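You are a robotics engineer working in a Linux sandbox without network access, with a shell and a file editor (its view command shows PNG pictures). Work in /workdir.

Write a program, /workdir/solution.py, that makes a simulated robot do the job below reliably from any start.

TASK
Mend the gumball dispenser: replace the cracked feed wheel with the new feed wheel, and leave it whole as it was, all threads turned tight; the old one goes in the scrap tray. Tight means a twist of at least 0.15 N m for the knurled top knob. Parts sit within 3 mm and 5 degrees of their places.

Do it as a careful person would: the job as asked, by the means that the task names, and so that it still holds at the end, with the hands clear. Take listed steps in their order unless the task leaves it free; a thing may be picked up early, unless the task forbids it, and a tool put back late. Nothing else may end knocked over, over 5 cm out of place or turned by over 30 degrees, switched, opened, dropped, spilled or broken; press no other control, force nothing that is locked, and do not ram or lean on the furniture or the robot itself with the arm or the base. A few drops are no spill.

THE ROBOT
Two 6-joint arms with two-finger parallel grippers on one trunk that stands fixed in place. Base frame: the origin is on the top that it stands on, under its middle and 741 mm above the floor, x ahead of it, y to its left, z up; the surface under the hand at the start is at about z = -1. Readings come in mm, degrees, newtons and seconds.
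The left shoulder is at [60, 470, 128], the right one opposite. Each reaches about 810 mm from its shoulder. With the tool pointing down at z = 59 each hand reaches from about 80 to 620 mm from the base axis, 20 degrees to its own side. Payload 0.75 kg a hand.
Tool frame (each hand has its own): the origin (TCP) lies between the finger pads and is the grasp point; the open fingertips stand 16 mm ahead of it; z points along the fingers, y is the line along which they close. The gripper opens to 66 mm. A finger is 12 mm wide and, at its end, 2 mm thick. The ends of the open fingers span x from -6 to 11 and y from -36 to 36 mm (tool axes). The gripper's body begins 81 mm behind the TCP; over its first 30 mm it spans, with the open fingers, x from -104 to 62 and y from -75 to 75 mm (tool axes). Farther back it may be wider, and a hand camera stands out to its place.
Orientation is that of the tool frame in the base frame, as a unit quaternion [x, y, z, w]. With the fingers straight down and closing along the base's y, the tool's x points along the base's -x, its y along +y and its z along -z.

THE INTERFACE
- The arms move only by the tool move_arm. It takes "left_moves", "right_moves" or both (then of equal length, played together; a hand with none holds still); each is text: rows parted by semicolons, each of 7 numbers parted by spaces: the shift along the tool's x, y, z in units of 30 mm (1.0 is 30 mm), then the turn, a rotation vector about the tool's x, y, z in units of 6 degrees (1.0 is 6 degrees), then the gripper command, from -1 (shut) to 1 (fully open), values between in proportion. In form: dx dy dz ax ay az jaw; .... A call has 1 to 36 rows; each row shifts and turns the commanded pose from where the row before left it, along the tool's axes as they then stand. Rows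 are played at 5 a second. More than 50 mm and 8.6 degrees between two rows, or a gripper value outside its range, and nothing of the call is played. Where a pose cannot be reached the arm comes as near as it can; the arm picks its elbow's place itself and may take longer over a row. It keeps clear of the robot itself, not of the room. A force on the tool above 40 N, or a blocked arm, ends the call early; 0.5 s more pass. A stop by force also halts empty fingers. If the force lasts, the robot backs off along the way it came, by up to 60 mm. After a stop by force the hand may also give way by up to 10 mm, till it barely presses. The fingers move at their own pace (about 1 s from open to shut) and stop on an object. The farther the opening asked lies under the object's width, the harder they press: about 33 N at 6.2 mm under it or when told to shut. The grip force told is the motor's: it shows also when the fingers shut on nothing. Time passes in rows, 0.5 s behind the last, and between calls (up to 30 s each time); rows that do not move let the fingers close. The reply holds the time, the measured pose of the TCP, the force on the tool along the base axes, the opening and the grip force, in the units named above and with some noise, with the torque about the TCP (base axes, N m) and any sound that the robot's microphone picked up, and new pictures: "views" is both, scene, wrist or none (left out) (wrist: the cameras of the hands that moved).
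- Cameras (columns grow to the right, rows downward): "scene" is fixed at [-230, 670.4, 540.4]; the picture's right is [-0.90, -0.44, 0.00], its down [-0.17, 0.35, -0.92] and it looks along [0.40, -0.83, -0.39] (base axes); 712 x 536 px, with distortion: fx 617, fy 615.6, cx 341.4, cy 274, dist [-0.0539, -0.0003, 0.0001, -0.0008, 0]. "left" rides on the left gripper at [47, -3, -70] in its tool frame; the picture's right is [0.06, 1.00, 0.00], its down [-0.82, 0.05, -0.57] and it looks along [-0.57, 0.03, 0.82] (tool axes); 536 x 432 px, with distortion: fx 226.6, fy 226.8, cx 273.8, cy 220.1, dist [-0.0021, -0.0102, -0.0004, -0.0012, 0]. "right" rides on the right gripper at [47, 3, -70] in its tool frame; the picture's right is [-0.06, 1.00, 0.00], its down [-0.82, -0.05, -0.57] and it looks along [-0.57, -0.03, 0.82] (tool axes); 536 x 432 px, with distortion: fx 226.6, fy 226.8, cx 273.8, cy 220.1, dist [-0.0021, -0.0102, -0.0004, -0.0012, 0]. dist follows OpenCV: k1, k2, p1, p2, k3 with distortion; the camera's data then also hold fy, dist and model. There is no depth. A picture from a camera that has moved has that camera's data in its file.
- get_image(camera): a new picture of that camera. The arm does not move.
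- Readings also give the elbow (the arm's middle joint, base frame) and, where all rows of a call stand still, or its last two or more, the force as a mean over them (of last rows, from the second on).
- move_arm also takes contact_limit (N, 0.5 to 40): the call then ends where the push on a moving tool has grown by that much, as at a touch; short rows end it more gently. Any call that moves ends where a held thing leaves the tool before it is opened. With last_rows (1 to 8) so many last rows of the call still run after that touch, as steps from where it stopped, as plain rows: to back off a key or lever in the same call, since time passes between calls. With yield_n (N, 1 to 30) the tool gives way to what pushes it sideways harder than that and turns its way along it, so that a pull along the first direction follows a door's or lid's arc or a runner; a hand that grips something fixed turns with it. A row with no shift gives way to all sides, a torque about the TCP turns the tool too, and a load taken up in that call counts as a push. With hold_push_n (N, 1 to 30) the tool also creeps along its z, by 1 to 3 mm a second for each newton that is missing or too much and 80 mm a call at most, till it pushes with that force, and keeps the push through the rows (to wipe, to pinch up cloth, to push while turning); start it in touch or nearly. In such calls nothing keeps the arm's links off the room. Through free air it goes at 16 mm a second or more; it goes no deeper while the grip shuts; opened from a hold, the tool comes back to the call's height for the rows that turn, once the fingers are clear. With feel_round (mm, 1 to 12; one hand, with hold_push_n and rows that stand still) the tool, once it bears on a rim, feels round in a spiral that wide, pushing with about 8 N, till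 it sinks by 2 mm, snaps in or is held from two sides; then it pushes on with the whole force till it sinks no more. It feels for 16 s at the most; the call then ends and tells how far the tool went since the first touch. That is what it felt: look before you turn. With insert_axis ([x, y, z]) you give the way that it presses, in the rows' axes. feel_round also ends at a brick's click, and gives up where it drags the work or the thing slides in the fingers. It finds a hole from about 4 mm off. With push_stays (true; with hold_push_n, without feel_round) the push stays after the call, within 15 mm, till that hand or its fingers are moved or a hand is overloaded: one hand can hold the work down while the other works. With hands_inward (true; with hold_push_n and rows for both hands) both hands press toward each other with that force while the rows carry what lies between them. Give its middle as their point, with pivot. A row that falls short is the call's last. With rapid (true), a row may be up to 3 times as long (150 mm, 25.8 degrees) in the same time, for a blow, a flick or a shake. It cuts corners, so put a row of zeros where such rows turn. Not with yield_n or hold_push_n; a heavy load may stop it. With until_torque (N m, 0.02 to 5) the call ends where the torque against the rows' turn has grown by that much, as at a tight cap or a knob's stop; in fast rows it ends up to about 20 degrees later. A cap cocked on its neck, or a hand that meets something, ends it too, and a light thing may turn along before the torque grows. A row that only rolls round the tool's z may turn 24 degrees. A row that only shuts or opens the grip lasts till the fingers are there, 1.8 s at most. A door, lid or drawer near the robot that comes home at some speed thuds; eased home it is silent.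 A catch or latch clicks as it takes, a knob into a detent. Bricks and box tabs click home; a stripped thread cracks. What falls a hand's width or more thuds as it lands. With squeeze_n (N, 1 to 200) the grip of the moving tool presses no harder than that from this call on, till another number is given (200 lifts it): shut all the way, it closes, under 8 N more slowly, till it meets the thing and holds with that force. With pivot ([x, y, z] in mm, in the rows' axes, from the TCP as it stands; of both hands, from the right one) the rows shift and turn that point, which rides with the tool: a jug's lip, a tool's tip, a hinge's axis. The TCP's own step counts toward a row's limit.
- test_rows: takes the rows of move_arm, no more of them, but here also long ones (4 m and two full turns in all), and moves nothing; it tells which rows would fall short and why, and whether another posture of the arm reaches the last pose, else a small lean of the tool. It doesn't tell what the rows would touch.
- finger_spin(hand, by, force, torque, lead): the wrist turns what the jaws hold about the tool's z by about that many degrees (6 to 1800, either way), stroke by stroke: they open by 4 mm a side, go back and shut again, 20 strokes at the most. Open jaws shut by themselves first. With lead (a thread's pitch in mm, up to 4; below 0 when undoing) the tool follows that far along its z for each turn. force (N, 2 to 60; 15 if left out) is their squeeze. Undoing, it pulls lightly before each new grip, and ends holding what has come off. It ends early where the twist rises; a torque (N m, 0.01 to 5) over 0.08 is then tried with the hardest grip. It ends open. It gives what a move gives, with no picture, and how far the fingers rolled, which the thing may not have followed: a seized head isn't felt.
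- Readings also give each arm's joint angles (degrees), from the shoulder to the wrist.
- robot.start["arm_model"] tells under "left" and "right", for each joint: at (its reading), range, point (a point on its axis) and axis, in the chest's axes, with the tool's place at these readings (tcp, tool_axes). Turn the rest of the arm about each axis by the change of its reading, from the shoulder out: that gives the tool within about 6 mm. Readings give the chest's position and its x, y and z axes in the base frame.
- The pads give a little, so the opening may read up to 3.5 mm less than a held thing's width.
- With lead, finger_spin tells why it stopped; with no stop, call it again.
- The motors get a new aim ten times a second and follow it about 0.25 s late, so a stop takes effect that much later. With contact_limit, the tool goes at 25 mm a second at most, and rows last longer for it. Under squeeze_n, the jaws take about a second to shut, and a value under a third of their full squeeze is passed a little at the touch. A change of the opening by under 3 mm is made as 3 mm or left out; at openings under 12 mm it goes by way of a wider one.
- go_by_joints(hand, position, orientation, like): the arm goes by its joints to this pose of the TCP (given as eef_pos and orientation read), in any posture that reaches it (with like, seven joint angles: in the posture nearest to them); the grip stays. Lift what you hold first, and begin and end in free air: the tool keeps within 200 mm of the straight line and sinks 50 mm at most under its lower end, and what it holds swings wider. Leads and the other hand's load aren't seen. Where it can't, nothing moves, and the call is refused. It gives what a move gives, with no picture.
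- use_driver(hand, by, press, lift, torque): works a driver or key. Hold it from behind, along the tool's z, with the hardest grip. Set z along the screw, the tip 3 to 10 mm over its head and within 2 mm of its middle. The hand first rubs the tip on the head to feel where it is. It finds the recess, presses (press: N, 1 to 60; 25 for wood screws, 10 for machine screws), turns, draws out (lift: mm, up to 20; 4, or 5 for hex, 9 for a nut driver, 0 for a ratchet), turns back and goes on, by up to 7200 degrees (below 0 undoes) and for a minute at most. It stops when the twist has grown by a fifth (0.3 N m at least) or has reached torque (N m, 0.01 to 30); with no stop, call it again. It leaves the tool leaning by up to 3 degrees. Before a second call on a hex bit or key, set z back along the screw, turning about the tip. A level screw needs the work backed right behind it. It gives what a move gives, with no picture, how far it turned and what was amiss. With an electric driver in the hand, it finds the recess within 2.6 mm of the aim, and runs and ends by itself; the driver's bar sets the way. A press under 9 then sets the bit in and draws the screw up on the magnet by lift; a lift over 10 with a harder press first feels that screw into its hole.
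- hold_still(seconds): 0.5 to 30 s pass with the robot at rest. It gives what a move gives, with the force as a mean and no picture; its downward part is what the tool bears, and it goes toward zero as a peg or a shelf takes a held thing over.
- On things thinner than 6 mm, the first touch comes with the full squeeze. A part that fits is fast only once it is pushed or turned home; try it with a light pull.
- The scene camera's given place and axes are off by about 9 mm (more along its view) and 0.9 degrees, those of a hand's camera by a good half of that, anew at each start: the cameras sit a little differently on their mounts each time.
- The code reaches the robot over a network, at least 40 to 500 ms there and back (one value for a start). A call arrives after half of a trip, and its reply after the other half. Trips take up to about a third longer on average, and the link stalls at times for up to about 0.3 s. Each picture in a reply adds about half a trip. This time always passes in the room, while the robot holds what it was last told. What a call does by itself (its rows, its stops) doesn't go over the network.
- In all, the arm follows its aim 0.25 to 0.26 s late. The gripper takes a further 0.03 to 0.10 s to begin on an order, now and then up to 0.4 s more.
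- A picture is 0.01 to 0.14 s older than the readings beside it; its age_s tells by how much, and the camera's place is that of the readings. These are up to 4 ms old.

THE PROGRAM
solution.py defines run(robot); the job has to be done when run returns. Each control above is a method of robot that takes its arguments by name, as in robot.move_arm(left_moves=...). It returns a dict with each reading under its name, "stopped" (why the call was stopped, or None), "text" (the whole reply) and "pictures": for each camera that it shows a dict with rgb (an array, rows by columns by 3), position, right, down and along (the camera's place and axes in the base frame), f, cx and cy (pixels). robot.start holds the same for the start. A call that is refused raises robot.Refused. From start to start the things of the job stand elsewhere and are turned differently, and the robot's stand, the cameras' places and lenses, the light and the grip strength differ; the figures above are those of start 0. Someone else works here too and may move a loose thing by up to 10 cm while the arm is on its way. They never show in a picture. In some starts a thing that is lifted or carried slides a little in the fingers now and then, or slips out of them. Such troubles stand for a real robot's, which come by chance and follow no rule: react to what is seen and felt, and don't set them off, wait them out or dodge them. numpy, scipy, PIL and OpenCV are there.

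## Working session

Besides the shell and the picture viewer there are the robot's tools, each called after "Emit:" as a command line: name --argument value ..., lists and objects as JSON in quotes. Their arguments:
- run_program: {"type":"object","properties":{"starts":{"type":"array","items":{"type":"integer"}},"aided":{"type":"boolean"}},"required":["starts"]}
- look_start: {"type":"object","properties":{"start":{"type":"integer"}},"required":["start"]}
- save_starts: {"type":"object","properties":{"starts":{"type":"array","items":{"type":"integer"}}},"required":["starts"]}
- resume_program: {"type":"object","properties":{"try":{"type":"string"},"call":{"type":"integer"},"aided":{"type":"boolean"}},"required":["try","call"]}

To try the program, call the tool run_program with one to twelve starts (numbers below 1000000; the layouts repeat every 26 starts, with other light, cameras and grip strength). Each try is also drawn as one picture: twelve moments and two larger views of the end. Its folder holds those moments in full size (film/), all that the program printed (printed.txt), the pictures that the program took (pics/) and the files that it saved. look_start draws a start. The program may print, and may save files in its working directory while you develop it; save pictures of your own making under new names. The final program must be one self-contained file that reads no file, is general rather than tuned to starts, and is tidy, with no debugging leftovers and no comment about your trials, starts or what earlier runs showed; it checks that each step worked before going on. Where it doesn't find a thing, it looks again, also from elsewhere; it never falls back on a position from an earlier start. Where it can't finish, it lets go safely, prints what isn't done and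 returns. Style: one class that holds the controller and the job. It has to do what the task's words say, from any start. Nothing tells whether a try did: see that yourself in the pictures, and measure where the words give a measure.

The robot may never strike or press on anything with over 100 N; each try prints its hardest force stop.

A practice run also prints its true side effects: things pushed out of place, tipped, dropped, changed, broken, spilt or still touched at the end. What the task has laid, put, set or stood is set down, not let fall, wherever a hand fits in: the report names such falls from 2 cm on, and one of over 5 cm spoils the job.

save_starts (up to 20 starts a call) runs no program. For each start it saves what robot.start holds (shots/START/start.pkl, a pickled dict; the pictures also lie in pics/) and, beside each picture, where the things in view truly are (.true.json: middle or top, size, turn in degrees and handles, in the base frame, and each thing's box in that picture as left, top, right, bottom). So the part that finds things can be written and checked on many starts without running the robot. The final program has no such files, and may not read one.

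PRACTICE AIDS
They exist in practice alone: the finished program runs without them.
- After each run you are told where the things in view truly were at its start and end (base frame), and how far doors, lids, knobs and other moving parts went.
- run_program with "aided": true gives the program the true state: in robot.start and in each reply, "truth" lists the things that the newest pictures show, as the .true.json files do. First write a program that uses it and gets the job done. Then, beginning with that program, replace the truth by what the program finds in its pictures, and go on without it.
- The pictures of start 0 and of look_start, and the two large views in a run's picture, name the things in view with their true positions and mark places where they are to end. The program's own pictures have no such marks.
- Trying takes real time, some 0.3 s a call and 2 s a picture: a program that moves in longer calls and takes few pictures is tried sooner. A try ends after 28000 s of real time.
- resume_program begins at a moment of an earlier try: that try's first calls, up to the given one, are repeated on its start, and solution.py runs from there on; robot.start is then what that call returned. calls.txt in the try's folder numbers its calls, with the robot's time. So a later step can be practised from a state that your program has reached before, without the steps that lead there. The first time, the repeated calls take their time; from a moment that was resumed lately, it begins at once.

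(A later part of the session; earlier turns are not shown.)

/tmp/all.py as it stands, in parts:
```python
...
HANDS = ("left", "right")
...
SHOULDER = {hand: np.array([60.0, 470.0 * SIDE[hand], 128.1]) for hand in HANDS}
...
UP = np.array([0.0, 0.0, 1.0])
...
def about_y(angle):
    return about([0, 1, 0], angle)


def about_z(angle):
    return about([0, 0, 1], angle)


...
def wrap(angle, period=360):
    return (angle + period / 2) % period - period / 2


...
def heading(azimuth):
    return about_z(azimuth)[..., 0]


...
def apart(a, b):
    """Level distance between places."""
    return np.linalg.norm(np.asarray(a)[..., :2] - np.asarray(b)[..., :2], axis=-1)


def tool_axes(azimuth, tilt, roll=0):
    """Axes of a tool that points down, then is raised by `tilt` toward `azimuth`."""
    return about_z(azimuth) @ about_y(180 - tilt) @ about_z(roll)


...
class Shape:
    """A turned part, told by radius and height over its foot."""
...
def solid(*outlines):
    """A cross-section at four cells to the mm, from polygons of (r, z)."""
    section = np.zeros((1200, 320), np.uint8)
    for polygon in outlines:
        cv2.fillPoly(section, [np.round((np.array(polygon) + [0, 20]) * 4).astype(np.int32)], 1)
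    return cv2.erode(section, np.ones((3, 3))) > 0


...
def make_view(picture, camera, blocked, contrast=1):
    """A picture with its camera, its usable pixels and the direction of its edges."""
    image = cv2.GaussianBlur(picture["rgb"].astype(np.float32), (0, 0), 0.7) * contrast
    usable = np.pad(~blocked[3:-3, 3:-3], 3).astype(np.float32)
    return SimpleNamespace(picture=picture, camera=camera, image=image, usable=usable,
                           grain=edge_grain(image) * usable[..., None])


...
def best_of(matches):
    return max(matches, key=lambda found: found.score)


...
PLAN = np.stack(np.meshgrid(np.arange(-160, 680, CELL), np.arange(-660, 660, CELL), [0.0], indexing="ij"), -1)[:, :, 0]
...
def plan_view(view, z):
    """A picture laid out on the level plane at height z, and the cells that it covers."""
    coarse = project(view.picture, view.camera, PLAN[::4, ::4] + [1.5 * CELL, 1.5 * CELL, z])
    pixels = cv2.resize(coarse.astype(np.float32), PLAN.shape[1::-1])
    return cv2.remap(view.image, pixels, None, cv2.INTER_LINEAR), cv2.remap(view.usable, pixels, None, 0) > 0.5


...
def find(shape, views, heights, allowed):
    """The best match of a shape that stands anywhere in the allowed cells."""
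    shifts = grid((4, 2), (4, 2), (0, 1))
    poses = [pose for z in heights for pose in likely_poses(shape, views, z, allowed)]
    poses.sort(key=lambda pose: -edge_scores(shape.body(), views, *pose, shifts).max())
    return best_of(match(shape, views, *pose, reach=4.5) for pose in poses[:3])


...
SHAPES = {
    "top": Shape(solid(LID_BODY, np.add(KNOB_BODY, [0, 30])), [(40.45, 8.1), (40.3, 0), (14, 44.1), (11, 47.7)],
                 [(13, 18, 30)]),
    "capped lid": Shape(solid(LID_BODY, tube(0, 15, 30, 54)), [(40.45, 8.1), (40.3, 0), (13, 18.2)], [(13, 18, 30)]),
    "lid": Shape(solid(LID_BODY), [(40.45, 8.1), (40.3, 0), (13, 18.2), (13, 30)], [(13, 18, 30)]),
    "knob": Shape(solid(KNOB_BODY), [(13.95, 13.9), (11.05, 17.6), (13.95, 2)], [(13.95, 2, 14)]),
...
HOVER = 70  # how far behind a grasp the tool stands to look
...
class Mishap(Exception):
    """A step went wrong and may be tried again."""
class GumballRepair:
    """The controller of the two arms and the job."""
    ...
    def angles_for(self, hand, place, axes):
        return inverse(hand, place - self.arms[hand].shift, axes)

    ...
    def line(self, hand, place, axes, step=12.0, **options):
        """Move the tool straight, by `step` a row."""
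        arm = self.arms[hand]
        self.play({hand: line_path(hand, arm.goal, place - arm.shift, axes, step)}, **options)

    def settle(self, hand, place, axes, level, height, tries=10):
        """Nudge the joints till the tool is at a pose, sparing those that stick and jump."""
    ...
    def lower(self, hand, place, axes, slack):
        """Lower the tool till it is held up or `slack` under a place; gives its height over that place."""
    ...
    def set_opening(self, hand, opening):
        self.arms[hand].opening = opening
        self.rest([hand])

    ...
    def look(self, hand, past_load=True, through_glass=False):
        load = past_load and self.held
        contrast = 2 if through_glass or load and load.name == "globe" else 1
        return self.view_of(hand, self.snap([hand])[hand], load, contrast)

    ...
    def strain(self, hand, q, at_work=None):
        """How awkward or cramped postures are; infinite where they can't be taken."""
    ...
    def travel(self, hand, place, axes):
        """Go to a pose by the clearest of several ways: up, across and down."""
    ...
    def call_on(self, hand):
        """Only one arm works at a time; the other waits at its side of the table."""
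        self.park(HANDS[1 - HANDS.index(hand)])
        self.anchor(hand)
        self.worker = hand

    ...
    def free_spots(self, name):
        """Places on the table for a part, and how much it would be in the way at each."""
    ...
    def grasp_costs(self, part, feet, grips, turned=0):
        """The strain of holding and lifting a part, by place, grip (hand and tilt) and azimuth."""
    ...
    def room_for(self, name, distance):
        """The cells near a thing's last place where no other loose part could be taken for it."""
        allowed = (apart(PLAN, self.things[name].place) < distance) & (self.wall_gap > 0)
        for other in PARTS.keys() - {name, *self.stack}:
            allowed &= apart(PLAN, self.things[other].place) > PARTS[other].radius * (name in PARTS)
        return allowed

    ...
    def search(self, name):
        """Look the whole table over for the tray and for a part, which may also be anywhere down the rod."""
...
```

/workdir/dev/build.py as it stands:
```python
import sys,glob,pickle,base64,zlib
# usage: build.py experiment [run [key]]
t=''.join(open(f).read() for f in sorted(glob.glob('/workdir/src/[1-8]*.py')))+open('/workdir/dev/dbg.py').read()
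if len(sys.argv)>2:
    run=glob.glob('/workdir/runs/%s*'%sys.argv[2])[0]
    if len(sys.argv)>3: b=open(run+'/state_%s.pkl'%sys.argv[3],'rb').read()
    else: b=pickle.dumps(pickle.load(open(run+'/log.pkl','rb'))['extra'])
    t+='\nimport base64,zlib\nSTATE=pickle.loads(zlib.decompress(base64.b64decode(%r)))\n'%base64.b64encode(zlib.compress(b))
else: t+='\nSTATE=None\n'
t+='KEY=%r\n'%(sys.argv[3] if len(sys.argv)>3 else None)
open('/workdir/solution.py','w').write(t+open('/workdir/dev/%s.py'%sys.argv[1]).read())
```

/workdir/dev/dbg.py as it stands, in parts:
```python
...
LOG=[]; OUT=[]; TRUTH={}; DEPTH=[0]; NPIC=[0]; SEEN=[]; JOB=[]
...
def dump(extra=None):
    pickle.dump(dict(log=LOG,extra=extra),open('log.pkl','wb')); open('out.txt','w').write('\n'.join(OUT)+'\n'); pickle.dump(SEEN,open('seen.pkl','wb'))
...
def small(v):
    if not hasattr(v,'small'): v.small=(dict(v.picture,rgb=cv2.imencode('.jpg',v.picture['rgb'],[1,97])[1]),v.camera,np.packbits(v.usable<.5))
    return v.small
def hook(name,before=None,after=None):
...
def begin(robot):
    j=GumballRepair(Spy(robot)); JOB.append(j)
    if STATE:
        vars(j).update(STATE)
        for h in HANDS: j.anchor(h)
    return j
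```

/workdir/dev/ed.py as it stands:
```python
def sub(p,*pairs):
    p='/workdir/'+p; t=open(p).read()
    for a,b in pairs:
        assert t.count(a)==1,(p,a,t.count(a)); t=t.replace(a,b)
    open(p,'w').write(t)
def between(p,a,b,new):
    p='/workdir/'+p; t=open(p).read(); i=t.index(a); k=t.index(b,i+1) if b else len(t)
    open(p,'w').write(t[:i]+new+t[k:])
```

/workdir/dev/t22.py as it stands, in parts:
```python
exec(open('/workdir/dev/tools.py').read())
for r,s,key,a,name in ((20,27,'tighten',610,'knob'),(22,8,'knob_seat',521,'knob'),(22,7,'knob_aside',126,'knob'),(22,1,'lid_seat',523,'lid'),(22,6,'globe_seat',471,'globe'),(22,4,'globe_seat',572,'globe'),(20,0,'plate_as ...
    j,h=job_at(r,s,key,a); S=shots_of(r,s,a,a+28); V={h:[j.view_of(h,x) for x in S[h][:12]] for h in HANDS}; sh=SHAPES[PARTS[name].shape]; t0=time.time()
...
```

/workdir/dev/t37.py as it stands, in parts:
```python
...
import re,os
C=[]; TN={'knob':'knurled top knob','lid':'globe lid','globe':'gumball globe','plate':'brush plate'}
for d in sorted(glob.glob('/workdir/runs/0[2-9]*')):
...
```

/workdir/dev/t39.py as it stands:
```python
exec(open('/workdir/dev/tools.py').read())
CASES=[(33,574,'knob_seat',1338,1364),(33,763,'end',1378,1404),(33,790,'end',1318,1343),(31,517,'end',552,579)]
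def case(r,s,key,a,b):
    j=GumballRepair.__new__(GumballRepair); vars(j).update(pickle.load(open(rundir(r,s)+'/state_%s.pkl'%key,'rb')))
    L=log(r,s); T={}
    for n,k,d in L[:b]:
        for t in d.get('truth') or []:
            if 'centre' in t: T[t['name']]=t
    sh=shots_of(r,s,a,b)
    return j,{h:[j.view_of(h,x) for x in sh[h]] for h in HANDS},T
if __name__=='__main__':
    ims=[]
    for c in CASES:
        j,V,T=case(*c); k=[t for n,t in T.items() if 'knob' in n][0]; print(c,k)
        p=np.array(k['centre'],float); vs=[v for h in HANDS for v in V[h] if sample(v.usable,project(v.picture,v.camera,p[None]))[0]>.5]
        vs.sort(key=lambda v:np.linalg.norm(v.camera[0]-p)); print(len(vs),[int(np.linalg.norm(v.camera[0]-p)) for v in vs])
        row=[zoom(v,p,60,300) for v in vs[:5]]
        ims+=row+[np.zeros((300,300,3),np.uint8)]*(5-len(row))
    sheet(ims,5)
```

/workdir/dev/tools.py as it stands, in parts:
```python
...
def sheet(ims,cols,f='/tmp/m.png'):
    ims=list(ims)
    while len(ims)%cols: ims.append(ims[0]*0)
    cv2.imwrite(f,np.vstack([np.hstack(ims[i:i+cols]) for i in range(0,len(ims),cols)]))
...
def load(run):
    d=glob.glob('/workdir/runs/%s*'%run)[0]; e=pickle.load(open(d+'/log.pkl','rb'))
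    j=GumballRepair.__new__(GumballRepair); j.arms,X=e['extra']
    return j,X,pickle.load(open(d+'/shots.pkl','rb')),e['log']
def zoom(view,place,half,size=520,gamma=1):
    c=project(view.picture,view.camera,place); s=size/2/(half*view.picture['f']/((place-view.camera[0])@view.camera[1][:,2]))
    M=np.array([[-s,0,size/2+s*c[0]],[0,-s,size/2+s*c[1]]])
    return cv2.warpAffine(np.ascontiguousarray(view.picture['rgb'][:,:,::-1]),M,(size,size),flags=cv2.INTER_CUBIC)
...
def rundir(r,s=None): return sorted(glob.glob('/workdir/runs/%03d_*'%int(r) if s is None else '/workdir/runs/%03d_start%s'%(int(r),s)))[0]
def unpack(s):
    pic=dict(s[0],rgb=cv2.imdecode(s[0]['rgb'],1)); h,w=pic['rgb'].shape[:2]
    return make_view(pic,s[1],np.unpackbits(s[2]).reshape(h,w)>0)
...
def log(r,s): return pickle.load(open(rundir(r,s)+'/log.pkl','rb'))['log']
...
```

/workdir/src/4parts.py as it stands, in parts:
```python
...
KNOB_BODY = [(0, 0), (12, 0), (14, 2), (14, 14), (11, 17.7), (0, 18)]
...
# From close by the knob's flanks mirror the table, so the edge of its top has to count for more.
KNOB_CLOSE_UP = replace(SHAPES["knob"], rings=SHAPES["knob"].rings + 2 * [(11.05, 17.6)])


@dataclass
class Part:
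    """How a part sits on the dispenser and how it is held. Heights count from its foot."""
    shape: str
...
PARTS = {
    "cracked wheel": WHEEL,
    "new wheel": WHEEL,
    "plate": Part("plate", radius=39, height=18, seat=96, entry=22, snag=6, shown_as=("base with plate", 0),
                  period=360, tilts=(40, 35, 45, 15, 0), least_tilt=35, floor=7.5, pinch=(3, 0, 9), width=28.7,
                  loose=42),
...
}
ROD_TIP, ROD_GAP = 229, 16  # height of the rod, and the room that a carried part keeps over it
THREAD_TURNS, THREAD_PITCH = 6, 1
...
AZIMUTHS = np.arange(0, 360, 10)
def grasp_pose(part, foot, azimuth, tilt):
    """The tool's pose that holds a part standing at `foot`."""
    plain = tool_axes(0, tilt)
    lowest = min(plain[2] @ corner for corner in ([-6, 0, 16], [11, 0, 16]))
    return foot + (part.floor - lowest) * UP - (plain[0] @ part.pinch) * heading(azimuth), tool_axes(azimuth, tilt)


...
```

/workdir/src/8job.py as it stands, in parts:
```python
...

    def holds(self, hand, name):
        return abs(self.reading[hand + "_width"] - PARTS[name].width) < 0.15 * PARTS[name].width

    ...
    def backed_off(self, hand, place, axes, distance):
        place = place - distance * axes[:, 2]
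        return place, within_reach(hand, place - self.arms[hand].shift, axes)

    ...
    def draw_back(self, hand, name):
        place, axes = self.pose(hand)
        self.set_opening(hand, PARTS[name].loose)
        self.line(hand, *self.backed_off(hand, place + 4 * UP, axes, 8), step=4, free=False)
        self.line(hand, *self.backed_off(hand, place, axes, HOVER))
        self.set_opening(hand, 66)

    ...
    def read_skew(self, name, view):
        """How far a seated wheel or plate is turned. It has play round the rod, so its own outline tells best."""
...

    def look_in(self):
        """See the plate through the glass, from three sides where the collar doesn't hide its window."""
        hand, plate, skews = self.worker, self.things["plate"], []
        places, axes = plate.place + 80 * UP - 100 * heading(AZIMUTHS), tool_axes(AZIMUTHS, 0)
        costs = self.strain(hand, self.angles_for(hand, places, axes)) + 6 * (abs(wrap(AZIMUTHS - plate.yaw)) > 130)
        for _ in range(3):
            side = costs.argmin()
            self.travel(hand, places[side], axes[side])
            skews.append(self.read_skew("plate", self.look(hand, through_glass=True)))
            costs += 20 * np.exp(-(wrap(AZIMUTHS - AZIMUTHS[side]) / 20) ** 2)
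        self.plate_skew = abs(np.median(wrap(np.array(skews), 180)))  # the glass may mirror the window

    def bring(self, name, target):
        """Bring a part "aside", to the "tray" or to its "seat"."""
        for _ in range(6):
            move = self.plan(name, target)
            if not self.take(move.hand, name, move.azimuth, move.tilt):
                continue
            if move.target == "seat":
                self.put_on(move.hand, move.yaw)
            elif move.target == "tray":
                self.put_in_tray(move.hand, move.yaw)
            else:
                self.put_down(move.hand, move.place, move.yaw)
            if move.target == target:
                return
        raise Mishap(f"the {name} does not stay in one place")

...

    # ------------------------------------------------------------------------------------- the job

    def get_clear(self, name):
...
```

View /tmp/m.png

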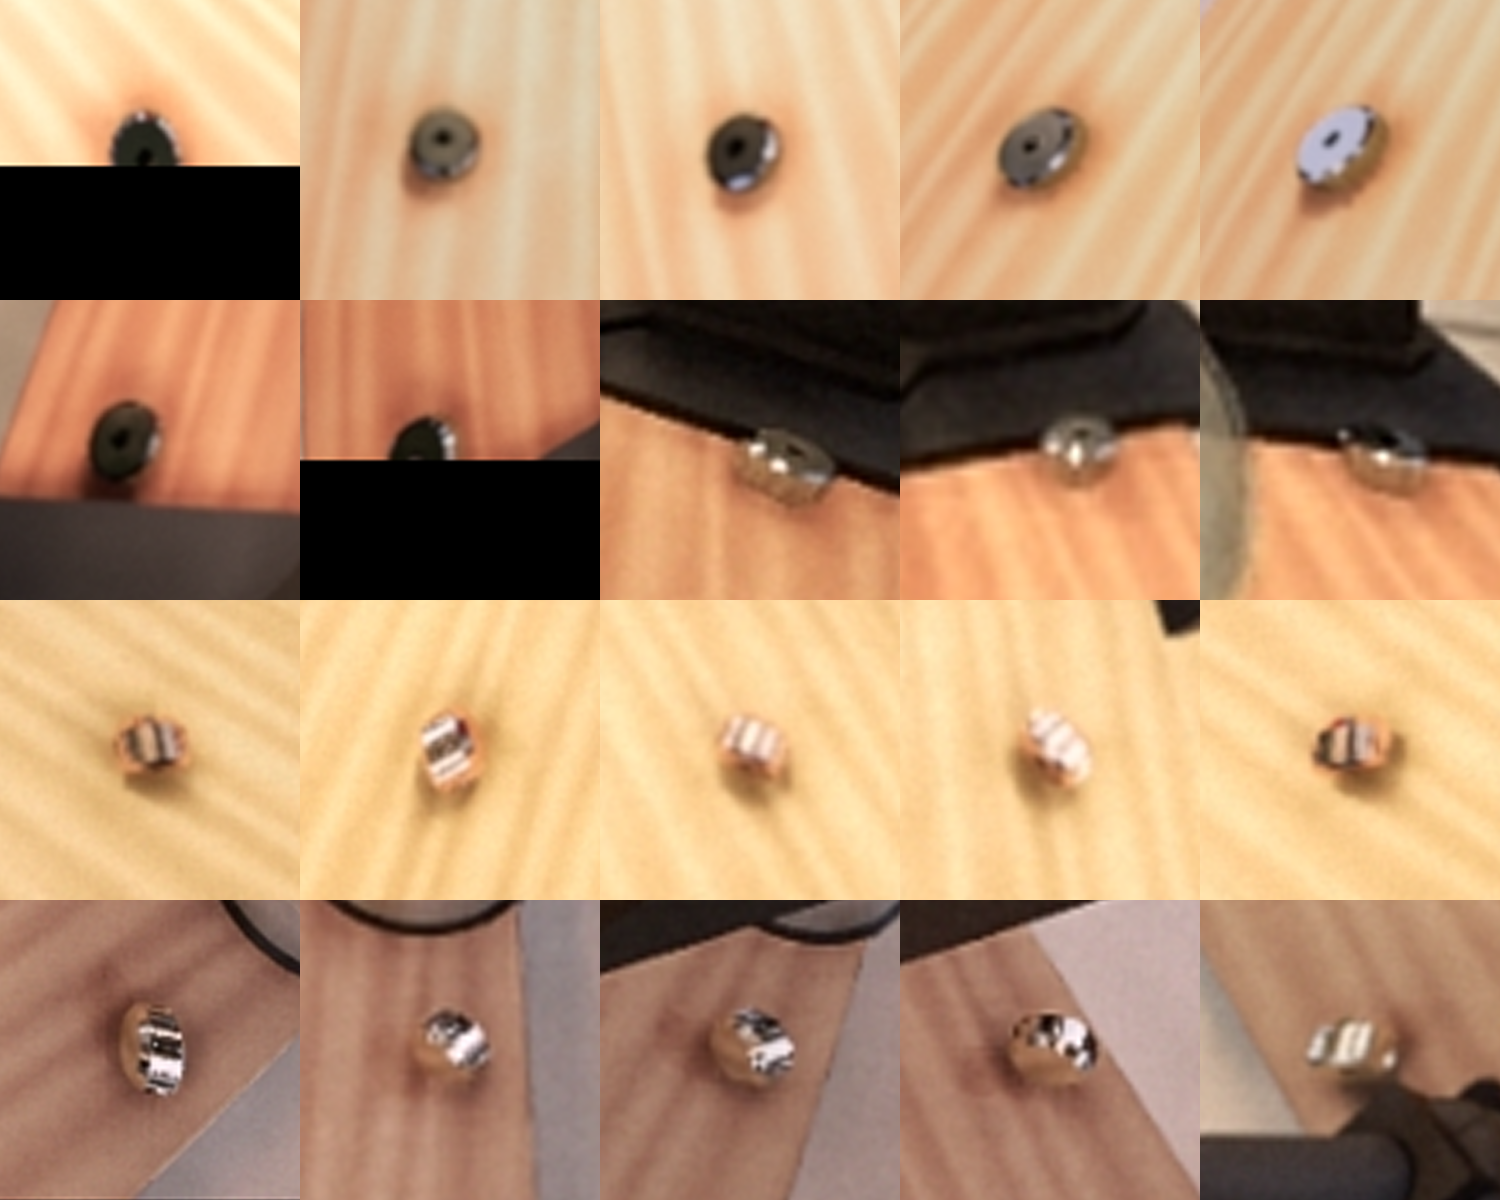

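```bash
cd /workdir && nproc && cat > dev/t40.py <<'E'
import warnings; warnings.simplefilter('ignore')
__name__='x'; exec(open('/workdir/dev/t39.py').read()); __name__='__main__'
import re,multiprocessing as mp
ALL=[]
for f in sorted(glob.glob('/workdir/runs/0[23]*/out.txt')):
    r,s=re.search(r'(\d+)_start(\d+)',f).groups()
    for m in re.finditer(r'\[(\d+)\] SEARCH knob',open(f).read()): ALL.append((int(r),int(s),'knob_aside',int(m[1]),int(m[1])+28))
def prep(c):
    try:
        j,V,T=case(*c); V={h:V[h][:12] for h in HANDS}
        return c,j.things,j.table,j.wall_gap,j.floor_gap,{h:[(dict(v.picture),v.camera,v.usable<.5) for v in V[h]] for h in HANDS},T
    except Exception as e: print(c,repr(e))
with mp.Pool(4) as P: R=[r for r in P.map(prep,ALL) if r]
pickle.dump(R,open('/tmp/knobcases.pkl','wb'))
for r in R: k=r[-1]['knurled top knob']; print(r[0],k['centre'],k['tilt'],[len(r[5][h]) for h in HANDS])
E
python3 dev/t40.py
```

```text
2
(20, 27, 'knob_aside', 610, 638) [79.0, -126.0, 233.0] 0 [12, 12]
(20, 27, 'knob_aside', 641, 669) [79.0, -126.0, 233.0] 0 [12, 12]
(20, 27, 'knob_aside', 668, 696) [79.0, -126.0, 233.0] 0 [12, 12]
(22, 7, 'knob_aside', 126, 154) [428.0, 176.0, 7.0] 0 [12, 12]
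(22, 8, 'knob_aside', 521, 549) [461.0, -87.0, 1.0] 0 [12, 12]
(26, 22, 'knob_aside', 521, 549) [-21.0, 205.0, 3.0] 0 [12, 12]
(26, 22, 'knob_aside', 595, 623) [208.0, 41.0, 229.0] 0 [12, 12]
(31, 517, 'knob_aside', 552, 580) [-4.0, 124.0, 12.0] 86 [12, 12]
(31, 517, 'knob_aside', 581, 609) [-4.0, 124.0, 12.0] 86 [12, 12]
(31, 517, 'knob_aside', 609, 637) [-4.0, 124.0, 12.0] 86 [12, 12]
(31, 517, 'knob_aside', 637, 665) [-4.0, 124.0, 12.0] 86 [12, 12]
(31, 517, 'knob_aside', 665, 693) [-4.0, 124.0, 12.0] 86 [12, 12]
(33, 574, 'knob_aside', 526, 554) [-3.0, -227.0, 2.0] 0 [12, 12]
(33, 574, 'knob_aside', 780, 808) [205.0, -246.0, 2.0] 180 [12, 12]
(33, 574, 'knob_aside', 1338, 1366) [37.0, -242.0, 2.0] 180 [12, 12]
(33, 574, 'knob_aside', 1546, 1574) [39.0, -241.0, 2.0] 180 [12, 12]
(33, 574, 'knob_aside', 1750, 1778) [39.0, -241.0, 2.0] 180 [12, 12]
(33, 574, 'knob_aside', 1945, 1973) [39.0, -240.0, 2.0] 180 [12, 12]
(33, 574, 'knob_aside', 2132, 2160) [38.0, -243.0, 2.0] 180 [12, 12]
(33, 682, 'knob_aside', 589, 617) [460.0, 196.0, 8.0] 0 [12, 12]
(33, 763, 'knob_aside', 1378, 1406) [-67.0, -342.0, 1.0] 180 [12, 12]
(33, 763, 'knob_aside', 1406, 1434) [-67.0, -342.0, 1.0] 180 [12, 12]
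(33, 763, 'knob_aside', 1434, 1462) [-67.0, -342.0, 1.0] 180 [12, 12]
(33, 763, 'knob_aside', 1462, 1490) [-67.0, -342.0, 1.0] 180 [12, 12]
(33, 763, 'knob_aside', 1490, 1518) [-67.0, -342.0, 1.0] 180 [12, 12]
(33, 790, 'knob_aside', 585, 613) [129.0, -112.0, 4.0] 0 [12, 12]
(33, 790, 'knob_aside', 1318, 1346) [155.0, -236.0, 9.0] 90 [12, 12]
(33, 790, 'knob_aside', 1345, 1373) [155.0, -236.0, 9.0] 90 [12, 12]
(33, 790, 'knob_aside', 1373, 1401) [155.0, -236.0, 9.0] 90 [12, 12]
(33, 790, 'knob_aside', 1401, 1429) [155.0, -236.0, 9.0] 90 [12, 12]
(33, 790, 'knob_aside', 1429, 1457) [155.0, -236.0, 9.0] 90 [12, 12]
```

```bash
cd /workdir && cat > dev/t41.py <<'E'
import warnings; warnings.simplefilter('ignore')
exec(open('/workdir/dev/tools.py').read())
R=pickle.load(open('/tmp/knobcases.pkl','rb'))
def specks(views,z):
    total,seen=0,0
    for view in views:
        image,covered=plan_view(view,z)
        image=image.astype(np.uint8)
        odd=np.linalg.norm(np.log((image+20.)/(cv2.medianBlur(image,31)+20.)),axis=2)
        w=covered*(400/np.linalg.norm(PLAN-view.camera[0],axis=2))**3
        total,seen=total+np.minimum(odd/0.4,1)*w,seen+w
    odd=(total/(seen+0.3)).astype(np.float32)
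    return cv2.GaussianBlur(odd,(0,0),2.5)-1.5*cv2.GaussianBlur(odd,(0,0),12)
ims=[]
for c,things,table,wg,fg,V,T in R:
    j=GumballRepair.__new__(GumballRepair); j.things,j.table,j.wall_gap,j.stack=things,table,wg,['new wheel','plate','globe','lid']
    j.things['cracked wheel'].place=np.array(T['cracked feed wheel']['centre'],float)
    V={h:[make_view(*v) for v in V[h]] for h in HANDS}; k=T['knurled top knob']; p=np.array(k['centre'],float)
    t=time.time(); m=specks(V['left']+V['right'],table+14)*j.room_for('knob',800); t=time.time()-t
    near=apart(PLAN,p)<20; a=np.unravel_index((m*near).argmax(),m.shape); b=np.unravel_index((m*~near).argmax(),m.shape)
    f=best_of(find(SHAPES['knob'],V[h],[table+2],j.room_for('knob',800)) for h in HANDS)
    print(c[:2],c[3],p,k['tilt'],'blob %.2f'%m[a],(PLAN[a]-p)[:2],'other %.2f'%m[b],PLAN[b][:2],'| find %.2f'%f.score,int(apart(f.place,p)),'%.1fs'%t)
    if c[3] in (552,780,1378,1318,126,610): ims.append((np.clip(m*1.5+.1,0,1)*255).astype(np.uint8)[::-1,::-1])
sheet(ims,2)
E
python3 dev/t41.py
```

```text
(20, 27) 610 [  79. -126.  233.] 0 blob -0.10 [-239. -534.] other 0.26 [ 160. -370.] | find 0.35 348 0.8s
(20, 27) 641 [  79. -126.  233.] 0 blob -0.07 [-239. -534.] other 0.27 [ 160. -370.] | find 0.35 348 0.7s
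(20, 27) 668 [  79. -126.  233.] 0 blob -0.08 [-239. -534.] other 0.27 [ 160. -370.] | find 0.33 347 0.7s
(22, 7) 126 [428. 176.   7.] 0 blob 0.34 [2. 0.] other 0.24 [ 166. -372.] | find 0.60 2 0.7s
(22, 8) 521 [461. -87.   1.] 0 blob 0.31 [-3. -3.] other 0.26 [ 150. -366.] | find 0.55 7 0.7s
(26, 22) 521 [-21. 205.   3.] 0 blob 0.31 [-3.  3.] other 0.27 [ 152. -368.] | find 0.57 0 0.7s
(26, 22) 595 [208.  41. 229.] 0 blob -0.08 [-368. -701.] other 0.27 [ 152. -544.] | find 0.42 57 0.8s
(31, 517) 552 [ -4. 124.  12.] 86 blob 0.10 [ -4. -10.] other 0.27 [122. 444.] | find 0.29 277 0.7s
(31, 517) 581 [ -4. 124.  12.] 86 blob 0.11 [12. 12.] other 0.28 [ 150. -370.] | find 0.31 3 0.7s
(31, 517) 609 [ -4. 124.  12.] 86 blob 0.12 [14. 12.] other 0.29 [ 152. -372.] | find 0.31 4 0.7s
(31, 517) 637 [ -4. 124.  12.] 86 blob 0.08 [ 0. 18.] other 0.27 [122. 444.] | find 0.33 3 0.7s
(31, 517) 665 [ -4. 124.  12.] 86 blob 0.12 [16. 10.] other 0.27 [ 152. -372.] | find 0.27 196 0.7s
(33, 574) 526 [  -3. -227.    2.] 0 blob 0.36 [-3. -1.] other 0.29 [ 158. -368.] | find 0.63 2 0.7s
(33, 574) 780 [ 205. -246.    2.] 180 blob 0.26 [ -7. -10.] other 0.30 [ 156. -366.] | find 0.67 2 0.7s
(33, 574) 1338 [  37. -242.    2.] 180 blob 0.38 [-3.  0.] other 0.30 [ 156. -366.] | find 0.70 1 0.7s
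(33, 574) 1546 [  39. -241.    2.] 180 blob 0.37 [-1.  3.] other 0.29 [ 156. -366.] | find 0.70 2 0.7s
(33, 574) 1750 [  39. -241.    2.] 180 blob 0.37 [-5. -3.] other 0.29 [ 158. -368.] | find 0.69 2 0.7s
(33, 574) 1945 [  39. -240.    2.] 180 blob 0.38 [-5. -2.] other 0.30 [ 156. -366.] | find 0.71 3 0.7s
(33, 574) 2132 [  38. -243.    2.] 180 blob 0.38 [-4. -1.] other 0.30 [ 156. -366.] | find 0.70 2 0.7s
(33, 682) 589 [460. 196.   8.] 0 blob 0.36 [6. 0.] other 0.26 [-136. -372.] | find 0.51 4 0.7s
(33, 763) 1378 [ -67. -342.    1.] 180 blob 0.12 [-5.  8.] other 0.29 [172. 472.] | find 0.29 654 0.7s
(33, 763) 1406 [ -67. -342.    1.] 180 blob 0.14 [-7.  8.] other 0.29 [ 148. -366.] | find 0.33 654 0.7s
(33, 763) 1434 [ -67. -342.    1.] 180 blob 0.14 [-5.  8.] other 0.28 [ 148. -366.] | find 0.31 656 0.7s
(33, 763) 1462 [ -67. -342.    1.] 180 blob 0.14 [-7. 10.] other 0.30 [ 150. -366.] | find 0.33 655 0.7s
(33, 763) 1490 [ -67. -342.    1.] 180 blob 0.12 [-5.  8.] other 0.29 [172. 472.] | find 0.30 11 0.7s
(33, 790) 585 [ 129. -112.    4.] 0 blob 0.33 [-3.  0.] other 0.27 [ 162. -366.] | find 0.48 1 0.7s
(33, 790) 1318 [ 155. -236.    9.] 90 blob 0.33 [ -1. -12.] other 0.30 [ 162. -366.] | find 0.33 6 0.7s
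(33, 790) 1345 [ 155. -236.    9.] 90 blob 0.34 [ -3. -10.] other 0.27 [ 162. -366.] | find 0.32 0 0.7s
(33, 790) 1373 [ 155. -236.    9.] 90 blob 0.33 [ -1. -14.] other 0.28 [ 162. -366.] | find 0.35 5 0.7s
(33, 790) 1401 [ 155. -236.    9.] 90 blob 0.34 [ -1. -12.] other 0.27 [ 162. -366.] | find 0.33 5 0.7s
(33, 790) 1429 [ 155. -236.    9.] 90 blob 0.33 [ -1. -14.] other 0.30 [ 162. -368.] | find 0.40 6 0.7s
```

View /tmp/m.png

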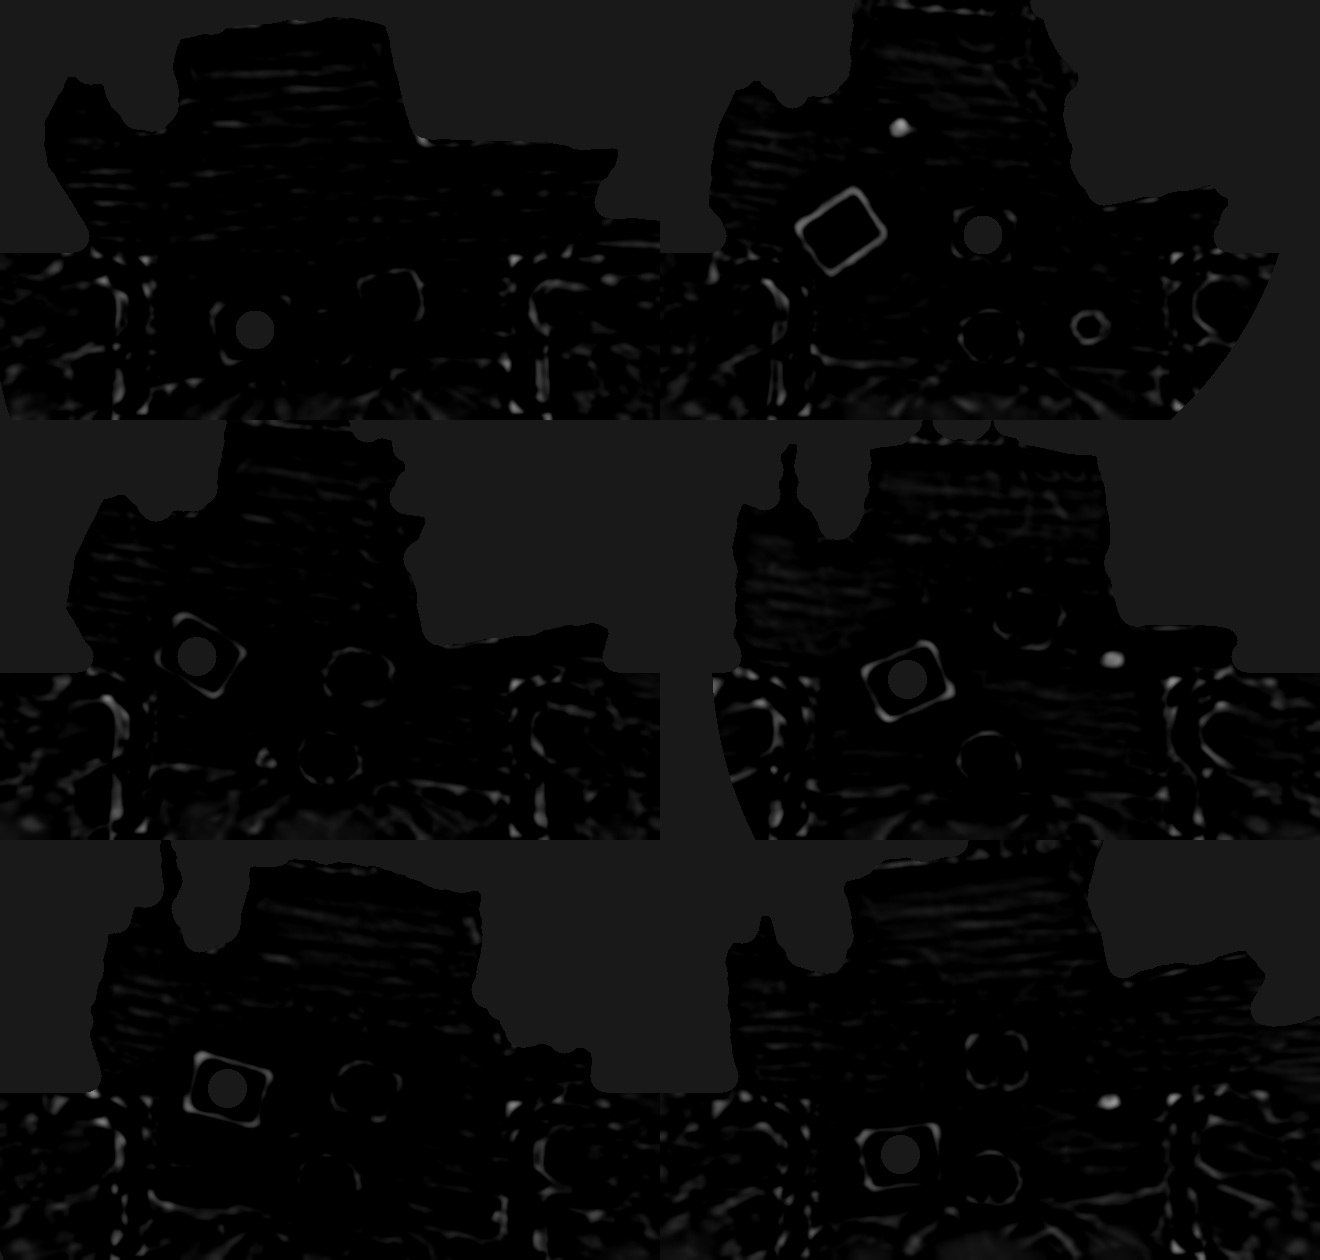

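```bash
cd /workdir && cp -r src src_039 && python3 - <<'E'
exec(open('dev/ed.py').read())
sub('src/4parts.py',
('''KNOB_CLOSE_UP = replace(SHAPES["knob"], rings=SHAPES["knob"].rings + 2 * [(11.05, 17.6)])
''','''KNOB_CLOSE_UP = replace(SHAPES["knob"], rings=SHAPES["knob"].rings + 2 * [(11.05, 17.6)])
# A fallen knob is seen as a drum about its middle; the bore tells which end is its foot.
KNOB_DRUM = Shape(solid(np.subtract(KNOB_BODY, [0, 9])), [(13.95, 5), (11.05, 8.6), (13.95, -7), (12, -9)],
                  [(13.95, -7, 5)])
KNOB_BORE = Shape(KNOB_DRUM.section, [(3, -9)])
'''),
('''ROD_TIP, ROD_GAP =''','''FALLEN_KNOB = replace(PARTS["knob"], tilts=(55, -35, 35, -20, 0))  # the first two are as far as the table lets it go
ROD_TIP, ROD_GAP ='''))
between('src/8job.py','    def look_in(self):','    def bring(','''    def look_in(self):
        """See the plate through the glass, from sides where the collar doesn't hide its window."""
        plate = self.things["plate"]
        hidden = abs(wrap(AZIMUTHS - plate.yaw)) > 130
        skews = [wrap(self.read_skew("plate", view), 180)  # a mirror image in the glass may pass for the window
                 for view in self.look_from_sides(plate.place, 100, 20, 6 * hidden, through_glass=True)]
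        self.plate_skew = abs(np.median(skews))

''')
sub('src/8job.py',
('''    def holds(self, hand, name):''','''    def look_from_sides(self, place, distance, spacing, costs=0, **options):
        """Views of a place from the three easiest sides that lie some degrees apart."""
        hand, views = self.worker, []
        places, axes = place + distance * (0.8 * UP - heading(AZIMUTHS)), tool_axes(AZIMUTHS, 0)
        costs = costs + self.strain(hand, self.angles_for(hand, places, axes))
        if not np.isfinite(costs).any():
            raise Mishap("the hand has no room to look")
        for _ in range(3):
            side = costs.argmin()
            self.travel(hand, places[side], axes[side])
            views.append(self.look(hand, **options))
            costs += 20 * np.exp(-(wrap(AZIMUTHS - AZIMUTHS[side]) / spacing) ** 2)
        return views

    def holds(self, hand, name):'''),
('''    # ------------------------------------------------------------------------------------- the job
''','''    def read_fallen_knob(self):
        """See from close by how the knob lies on the table; gives the way that its top points."""
        knob = self.things["knob"]
        views = self.look_from_sides(knob.place, 65, 80)
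        rests = [(9, np.eye(3)), (9, about_y(180)), *((14, about_z(yaw) @ about_y(90)) for yaw in range(0, 360, 20))]
        found = best_of(match(KNOB_DRUM, views, knob.place + height * UP, axes, reach=15) for height, axes in rests)
        bores = [match(KNOB_BORE, views, found.place, found.axes @ about_y(flip), reach=1.5).score for flip in (0, 180)]
        top = found.axes[:, 2] * (1 if bores[0] >= bores[1] else -1)
        knob.place = found.place - (9 if abs(top[2]) > 0.5 else 14) * UP
        return top

    def tip_knob(self, top):
        """Bring the knob up to a quarter turn nearer to upright: take it leaning one way, put it down the other."""
        hand, part, knob = self.worker, FALLEN_KNOB, self.things["knob"]
        grips, tilts = [(hand, tilt) for tilt in part.tilts], np.array(part.tilts)
        tops = top @ tool_axes(AZIMUTHS, tilts[:, None]) @ tool_axes(0, tilts[:2])[:, 2].T
        spots, crowding = self.free_spots("knob")
        there = self.grasp_costs(part, spots, grips[:2]) + crowding[:, None, None]
        costs = self.grasp_costs(part, knob.place, grips)[0, ..., None] + there.min(axis=(0, 2))
        costs += 20 * np.arccos(np.clip(tops, -1, 1))
        if not np.isfinite(costs).any():
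            raise Mishap("the hand has no room to turn the knob over")
        first, azimuth, last = np.unravel_index(costs.argmin(), costs.shape)
        place, axes = grasp_pose(part, knob.place, AZIMUTHS[azimuth], tilts[first])
        self.travel(hand, *self.backed_off(hand, place, axes, HOVER))
        self.line(hand, *self.backed_off(hand, place + 3 * UP, axes, 0), step=5)
        self.settle(hand, place, axes, level=1, height=1.3)
        self.set_opening(hand, part.firm)
        if not self.holds(hand, "knob"):
            raise Mishap("the fingers missed the knob")
        self.line(hand, place + 45 * UP, axes, step=4, free=False)
        spot, azimuth = np.unravel_index(there[:, last].argmin(), there[:, last].shape)
        knob.place = spots[spot]
        place, axes = grasp_pose(part, knob.place, AZIMUTHS[azimuth], tilts[last])
        self.travel(hand, place + 45 * UP, axes)
        self.line(hand, place + 14 * UP, axes, step=6)
        self.lower(hand, place, axes, 9)
        self.draw_back(hand, "knob")

    # ------------------------------------------------------------------------------------- the job
'''))
E
cat > dev/e20.py <<'E'
KN='knurled top knob'; DATA=[]
match=_match
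hook('look_from_sides',after=lambda j,r,n,*a,**k:DATA.append(([small(v) for v in r],a[0].copy(),dict(TRUTH[KN]))))
def run(robot):
    j=begin(robot)
    try:
        K=j.things['knob']; h=min(HANDS,key=lambda e:apart(K.place,SHOULDER[e])); j.call_on(h); want=-1
        for i in range(9):
            top=j.read_fallen_knob(); T=TRUTH[KN]
            print(len(LOG),'top',top,'at',K.place,'true',T['centre'],T['yaw'],T['tilt'])
            if T['tilt']<20: top=UP; want=-1
            if T['tilt']>160: top=-UP; want=1
            if i<8: j.tip_knob(top*want)
    except Exception: print(traceback.format_exc()[-900:])
    finally: dump(); pickle.dump(DATA,open('knob.pkl','wb'))
E
grep -h "STATE lid_aside" runs/033_start{520,547,601,628,682,709,817}/out.txt runs/031_start517/out.txt; python3 dev/build.py e20 031_start517 lid_aside
```

```text
[148] === STATE lid_aside t 285.60
[135] === STATE lid_aside t 274.60
[761] === STATE lid_aside t 1393.80
[1332] === STATE lid_aside t 2403.10
[130] === STATE lid_aside t 283.60
[743] === STATE lid_aside t 1432.40
[130] === STATE lid_aside t 297.10
[143] === STATE lid_aside t 290.30
[128] === STATE lid_aside t 261.50
[133] === STATE lid_aside t 311.50
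[139] === STATE lid_aside t 296.70
```

Emit:
resume_program --try "031_start517" --call 139 --aided true

```text
start 517: the program ran to its end; ended at 1169 s after 273 calls; force stops 0; side effects: none; picture: runs/040_start517/film.png
truly, at the start (base frame, mm): red machine base middle [165.0, -59.0, 112.0], turned -19.0 degrees; new feed wheel middle [20.0, -240.0, 13.0], turned -144.0 degrees; brush plate middle [166.0, -57.0, 103.0], turned -19.0 degrees; gumball globe middle [166.0, -57.0, 140.0], turned -19.0 degrees; globe lid middle [166.0, -57.0, 203.0], turned -19.0 degrees; knurled top knob middle [166.0, -57.0, 227.0], turned -19.0 degrees; cracked feed wheel middle [166.0, -57.0, 101.0], turned -19.0 degrees; scrap tray top [207.0, 265.0, 2.0], turned -31.0 degrees; scrap tray middle [207.0, 265.0, 12.0], turned -121.0 degrees; leaflet middle [366.0, -404.0, 130.0], turned -79.0 degrees; gumball refill jar middle [534.0, 303.0, 63.0], turned -94.0 degrees
truly, at the end (base frame, mm): red machine base middle [165.0, -60.0, 112.0], turned -19.0 degrees; new feed wheel middle [20.0, -240.0, 13.0], turned -144.0 degrees; brush plate middle [166.0, -57.0, 103.0], turned -19.0 degrees; gumball globe middle [166.0, -57.0, 140.0], turned -19.0 degrees; globe lid middle [166.0, -57.0, 203.0], turned -19.0 degrees; knurled top knob middle [377.0, 170.0, 7.0], turned 49.0 degrees; cracked feed wheel middle [166.0, -57.0, 101.0], turned -19.0 degrees; scrap tray top [207.0, 265.0, 2.0], turned -31.0 degrees; gumball refill jar middle [534.0, 303.0, 63.0], turned -94.0 degrees; scrap tray middle [207.0, 265.0, 12.0], turned -121.0 degrees; leaflet middle [366.0, -404.0, 130.0], turned -79.0 degrees
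14 top [-0.  0. -1.] at [400.  151.6  -1. ] true [399.0, 158.0, 7.0] 159.0 0
46 top [ 0.  1. -0.] at [376.4 409.6   0.2] true [371.0, 415.0, 12.0] 1.0 86
80 top [-0.  0. -1.] at [371.4 179.7  -0.7] true [370.0, 186.0, 7.0] 161.0 0
116 top [ 0.5 -0.9  0. ] at [339.8 410.5   0.2] true [334.0, 415.0, 12.0] 31.0 86
145 top [ 0.  0. -1.] at [373.1 164.6  -3.2] true [372.0, 167.0, 7.0] 3.0 180
182 top [-0.5  0.9  0. ] at [337.9 405.1   0.1] true [332.0, 410.0, 12.0] -148.0 90
210 top [ 0.5  0.9 -0. ] at [376.3 164.2  -6.3] true [374.0, 168.0, 7.0] 144.0 0
245 top [ 0.5 -0.9  0. ] at [349.9 408.    0.2] true [344.0, 413.0, 12.0] 31.0 90
273 top [ 0.  0. -1.] at [378.5 164.1   0.6] true [377.0, 170.0, 7.0] 49.0 180
```

```bash
cd /workdir && cat > dev/t42.py <<'E'
exec(open('/workdir/dev/tools.py').read())
D=pickle.load(open(rundir(sys.argv[1])+'/knob.pkl','rb')); ims=[]
for V,p,T in D[:8]:
    ims+=[zoom(unpack(v),np.array(T['centre'],float),36,260) for v in V]
sheet(ims,6)
E
python3 dev/t42.py 40; python3 dev/build.py e20 033_start520 lid_aside
```

```text
(no output)
```

View /tmp/m.png

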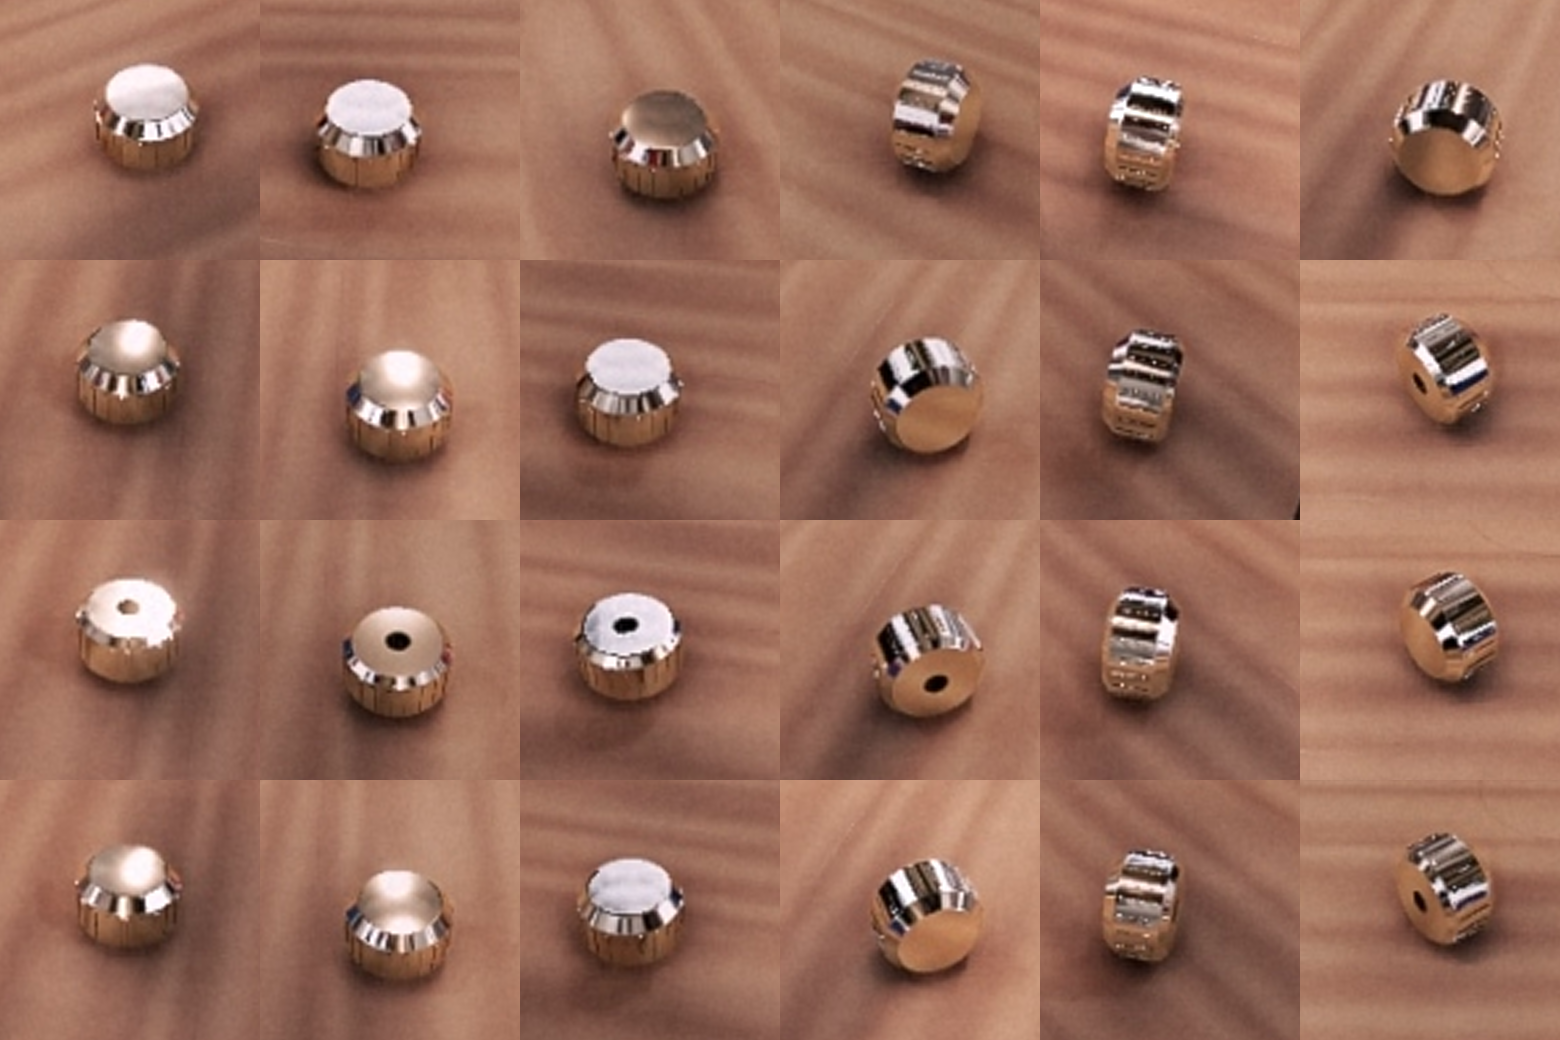

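Emit:
resume_program --try "033_start520" --call 148 --aided true

```text
start 520: the program ran to its end; ended at 1090 s after 285 calls; force stops 0; side effects: none; picture: runs/041_start520/film.png
truly, at the start (base frame, mm): red machine base middle [160.0, -12.0, 113.0], turned -114.0 degrees; new feed wheel middle [148.0, -211.0, 14.0], turned 23.0 degrees; brush plate middle [162.0, -13.0, 104.0], turned -114.0 degrees; gumball globe middle [162.0, -13.0, 141.0], turned -114.0 degrees; globe lid middle [162.0, -13.0, 204.0], turned -114.0 degrees; knurled top knob middle [162.0, -13.0, 228.0], turned -114.0 degrees; cracked feed wheel middle [162.0, -13.0, 102.0], turned -114.0 degrees; scrap tray top [202.0, 183.0, 3.0], turned -27.0 degrees; leaflet middle [464.0, -333.0, 131.0], turned -85.0 degrees; scrap tray middle [202.0, 183.0, 13.0], turned -117.0 degrees; gumball refill jar middle [481.0, 355.0, 64.0], turned -85.0 degrees
truly, at the end (base frame, mm): red machine base middle [159.0, -12.0, 113.0], turned -114.0 degrees; new feed wheel middle [148.0, -211.0, 14.0], turned 23.0 degrees; brush plate middle [162.0, -13.0, 104.0], turned -114.0 degrees; gumball globe middle [162.0, -13.0, 141.0], turned -114.0 degrees; globe lid middle [162.0, -13.0, 204.0], turned -114.0 degrees; knurled top knob middle [321.0, 404.0, 8.0], turned -38.0 degrees; cracked feed wheel middle [162.0, -13.0, 102.0], turned -114.0 degrees; scrap tray top [202.0, 183.0, 3.0], turned -27.0 degrees; gumball refill jar middle [481.0, 355.0, 64.0], turned -85.0 degrees; scrap tray middle [202.0, 183.0, 13.0], turned -117.0 degrees; leaflet middle [464.0, -333.0, 131.0], turned -85.0 degrees
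16 top [-0.  0. -1.] at [288.8 376.6   0.7] true [293.0, 379.0, 8.0] -11.0 0
46 top [-1.  0.  0.] at [ 12.7 236.7   1.9] true [17.0, 237.0, 13.0] 90.0 90
81 top [-0. -0. -1.] at [317.5 400.9   0.9] true [322.0, 403.0, 8.0] -126.0 180
114 top [0.6 0.8 0. ] at [ 13.5 241.2   1.8] true [18.0, 242.0, 13.0] -40.0 90
147 top [ 0. -0. -1.] at [316.9 399.6   0.9] true [321.0, 402.0, 8.0] -40.0 0
178 top [-0.6 -0.8 -0. ] at [ 11.4 242.4   2. ] true [16.0, 243.0, 13.0] 140.0 90
215 top [-0. -0. -1.] at [317.4 399.1   0.8] true [322.0, 401.0, 8.0] -125.0 180
248 top [0.6 0.8 0. ] at [ 13.  241.5   2. ] true [18.0, 243.0, 13.0] -40.0 90
285 top [ 0.  0. -1.] at [316.2 402.1   0.9] true [321.0, 404.0, 8.0] -38.0 0
```

```bash
cd /workdir && for s in 601 682 709 817; do grep -H "STATE lid_aside" runs/033_start$s/out.txt; done; python3 dev/build.py e20 033_start682 lid_aside
```

```text
runs/033_start601/out.txt:[130] === STATE lid_aside t 283.60
runs/033_start601/out.txt:[743] === STATE lid_aside t 1432.40
runs/033_start682/out.txt:[143] === STATE lid_aside t 290.30
runs/033_start709/out.txt:[128] === STATE lid_aside t 261.50
runs/033_start817/out.txt:[133] === STATE lid_aside t 311.50
```

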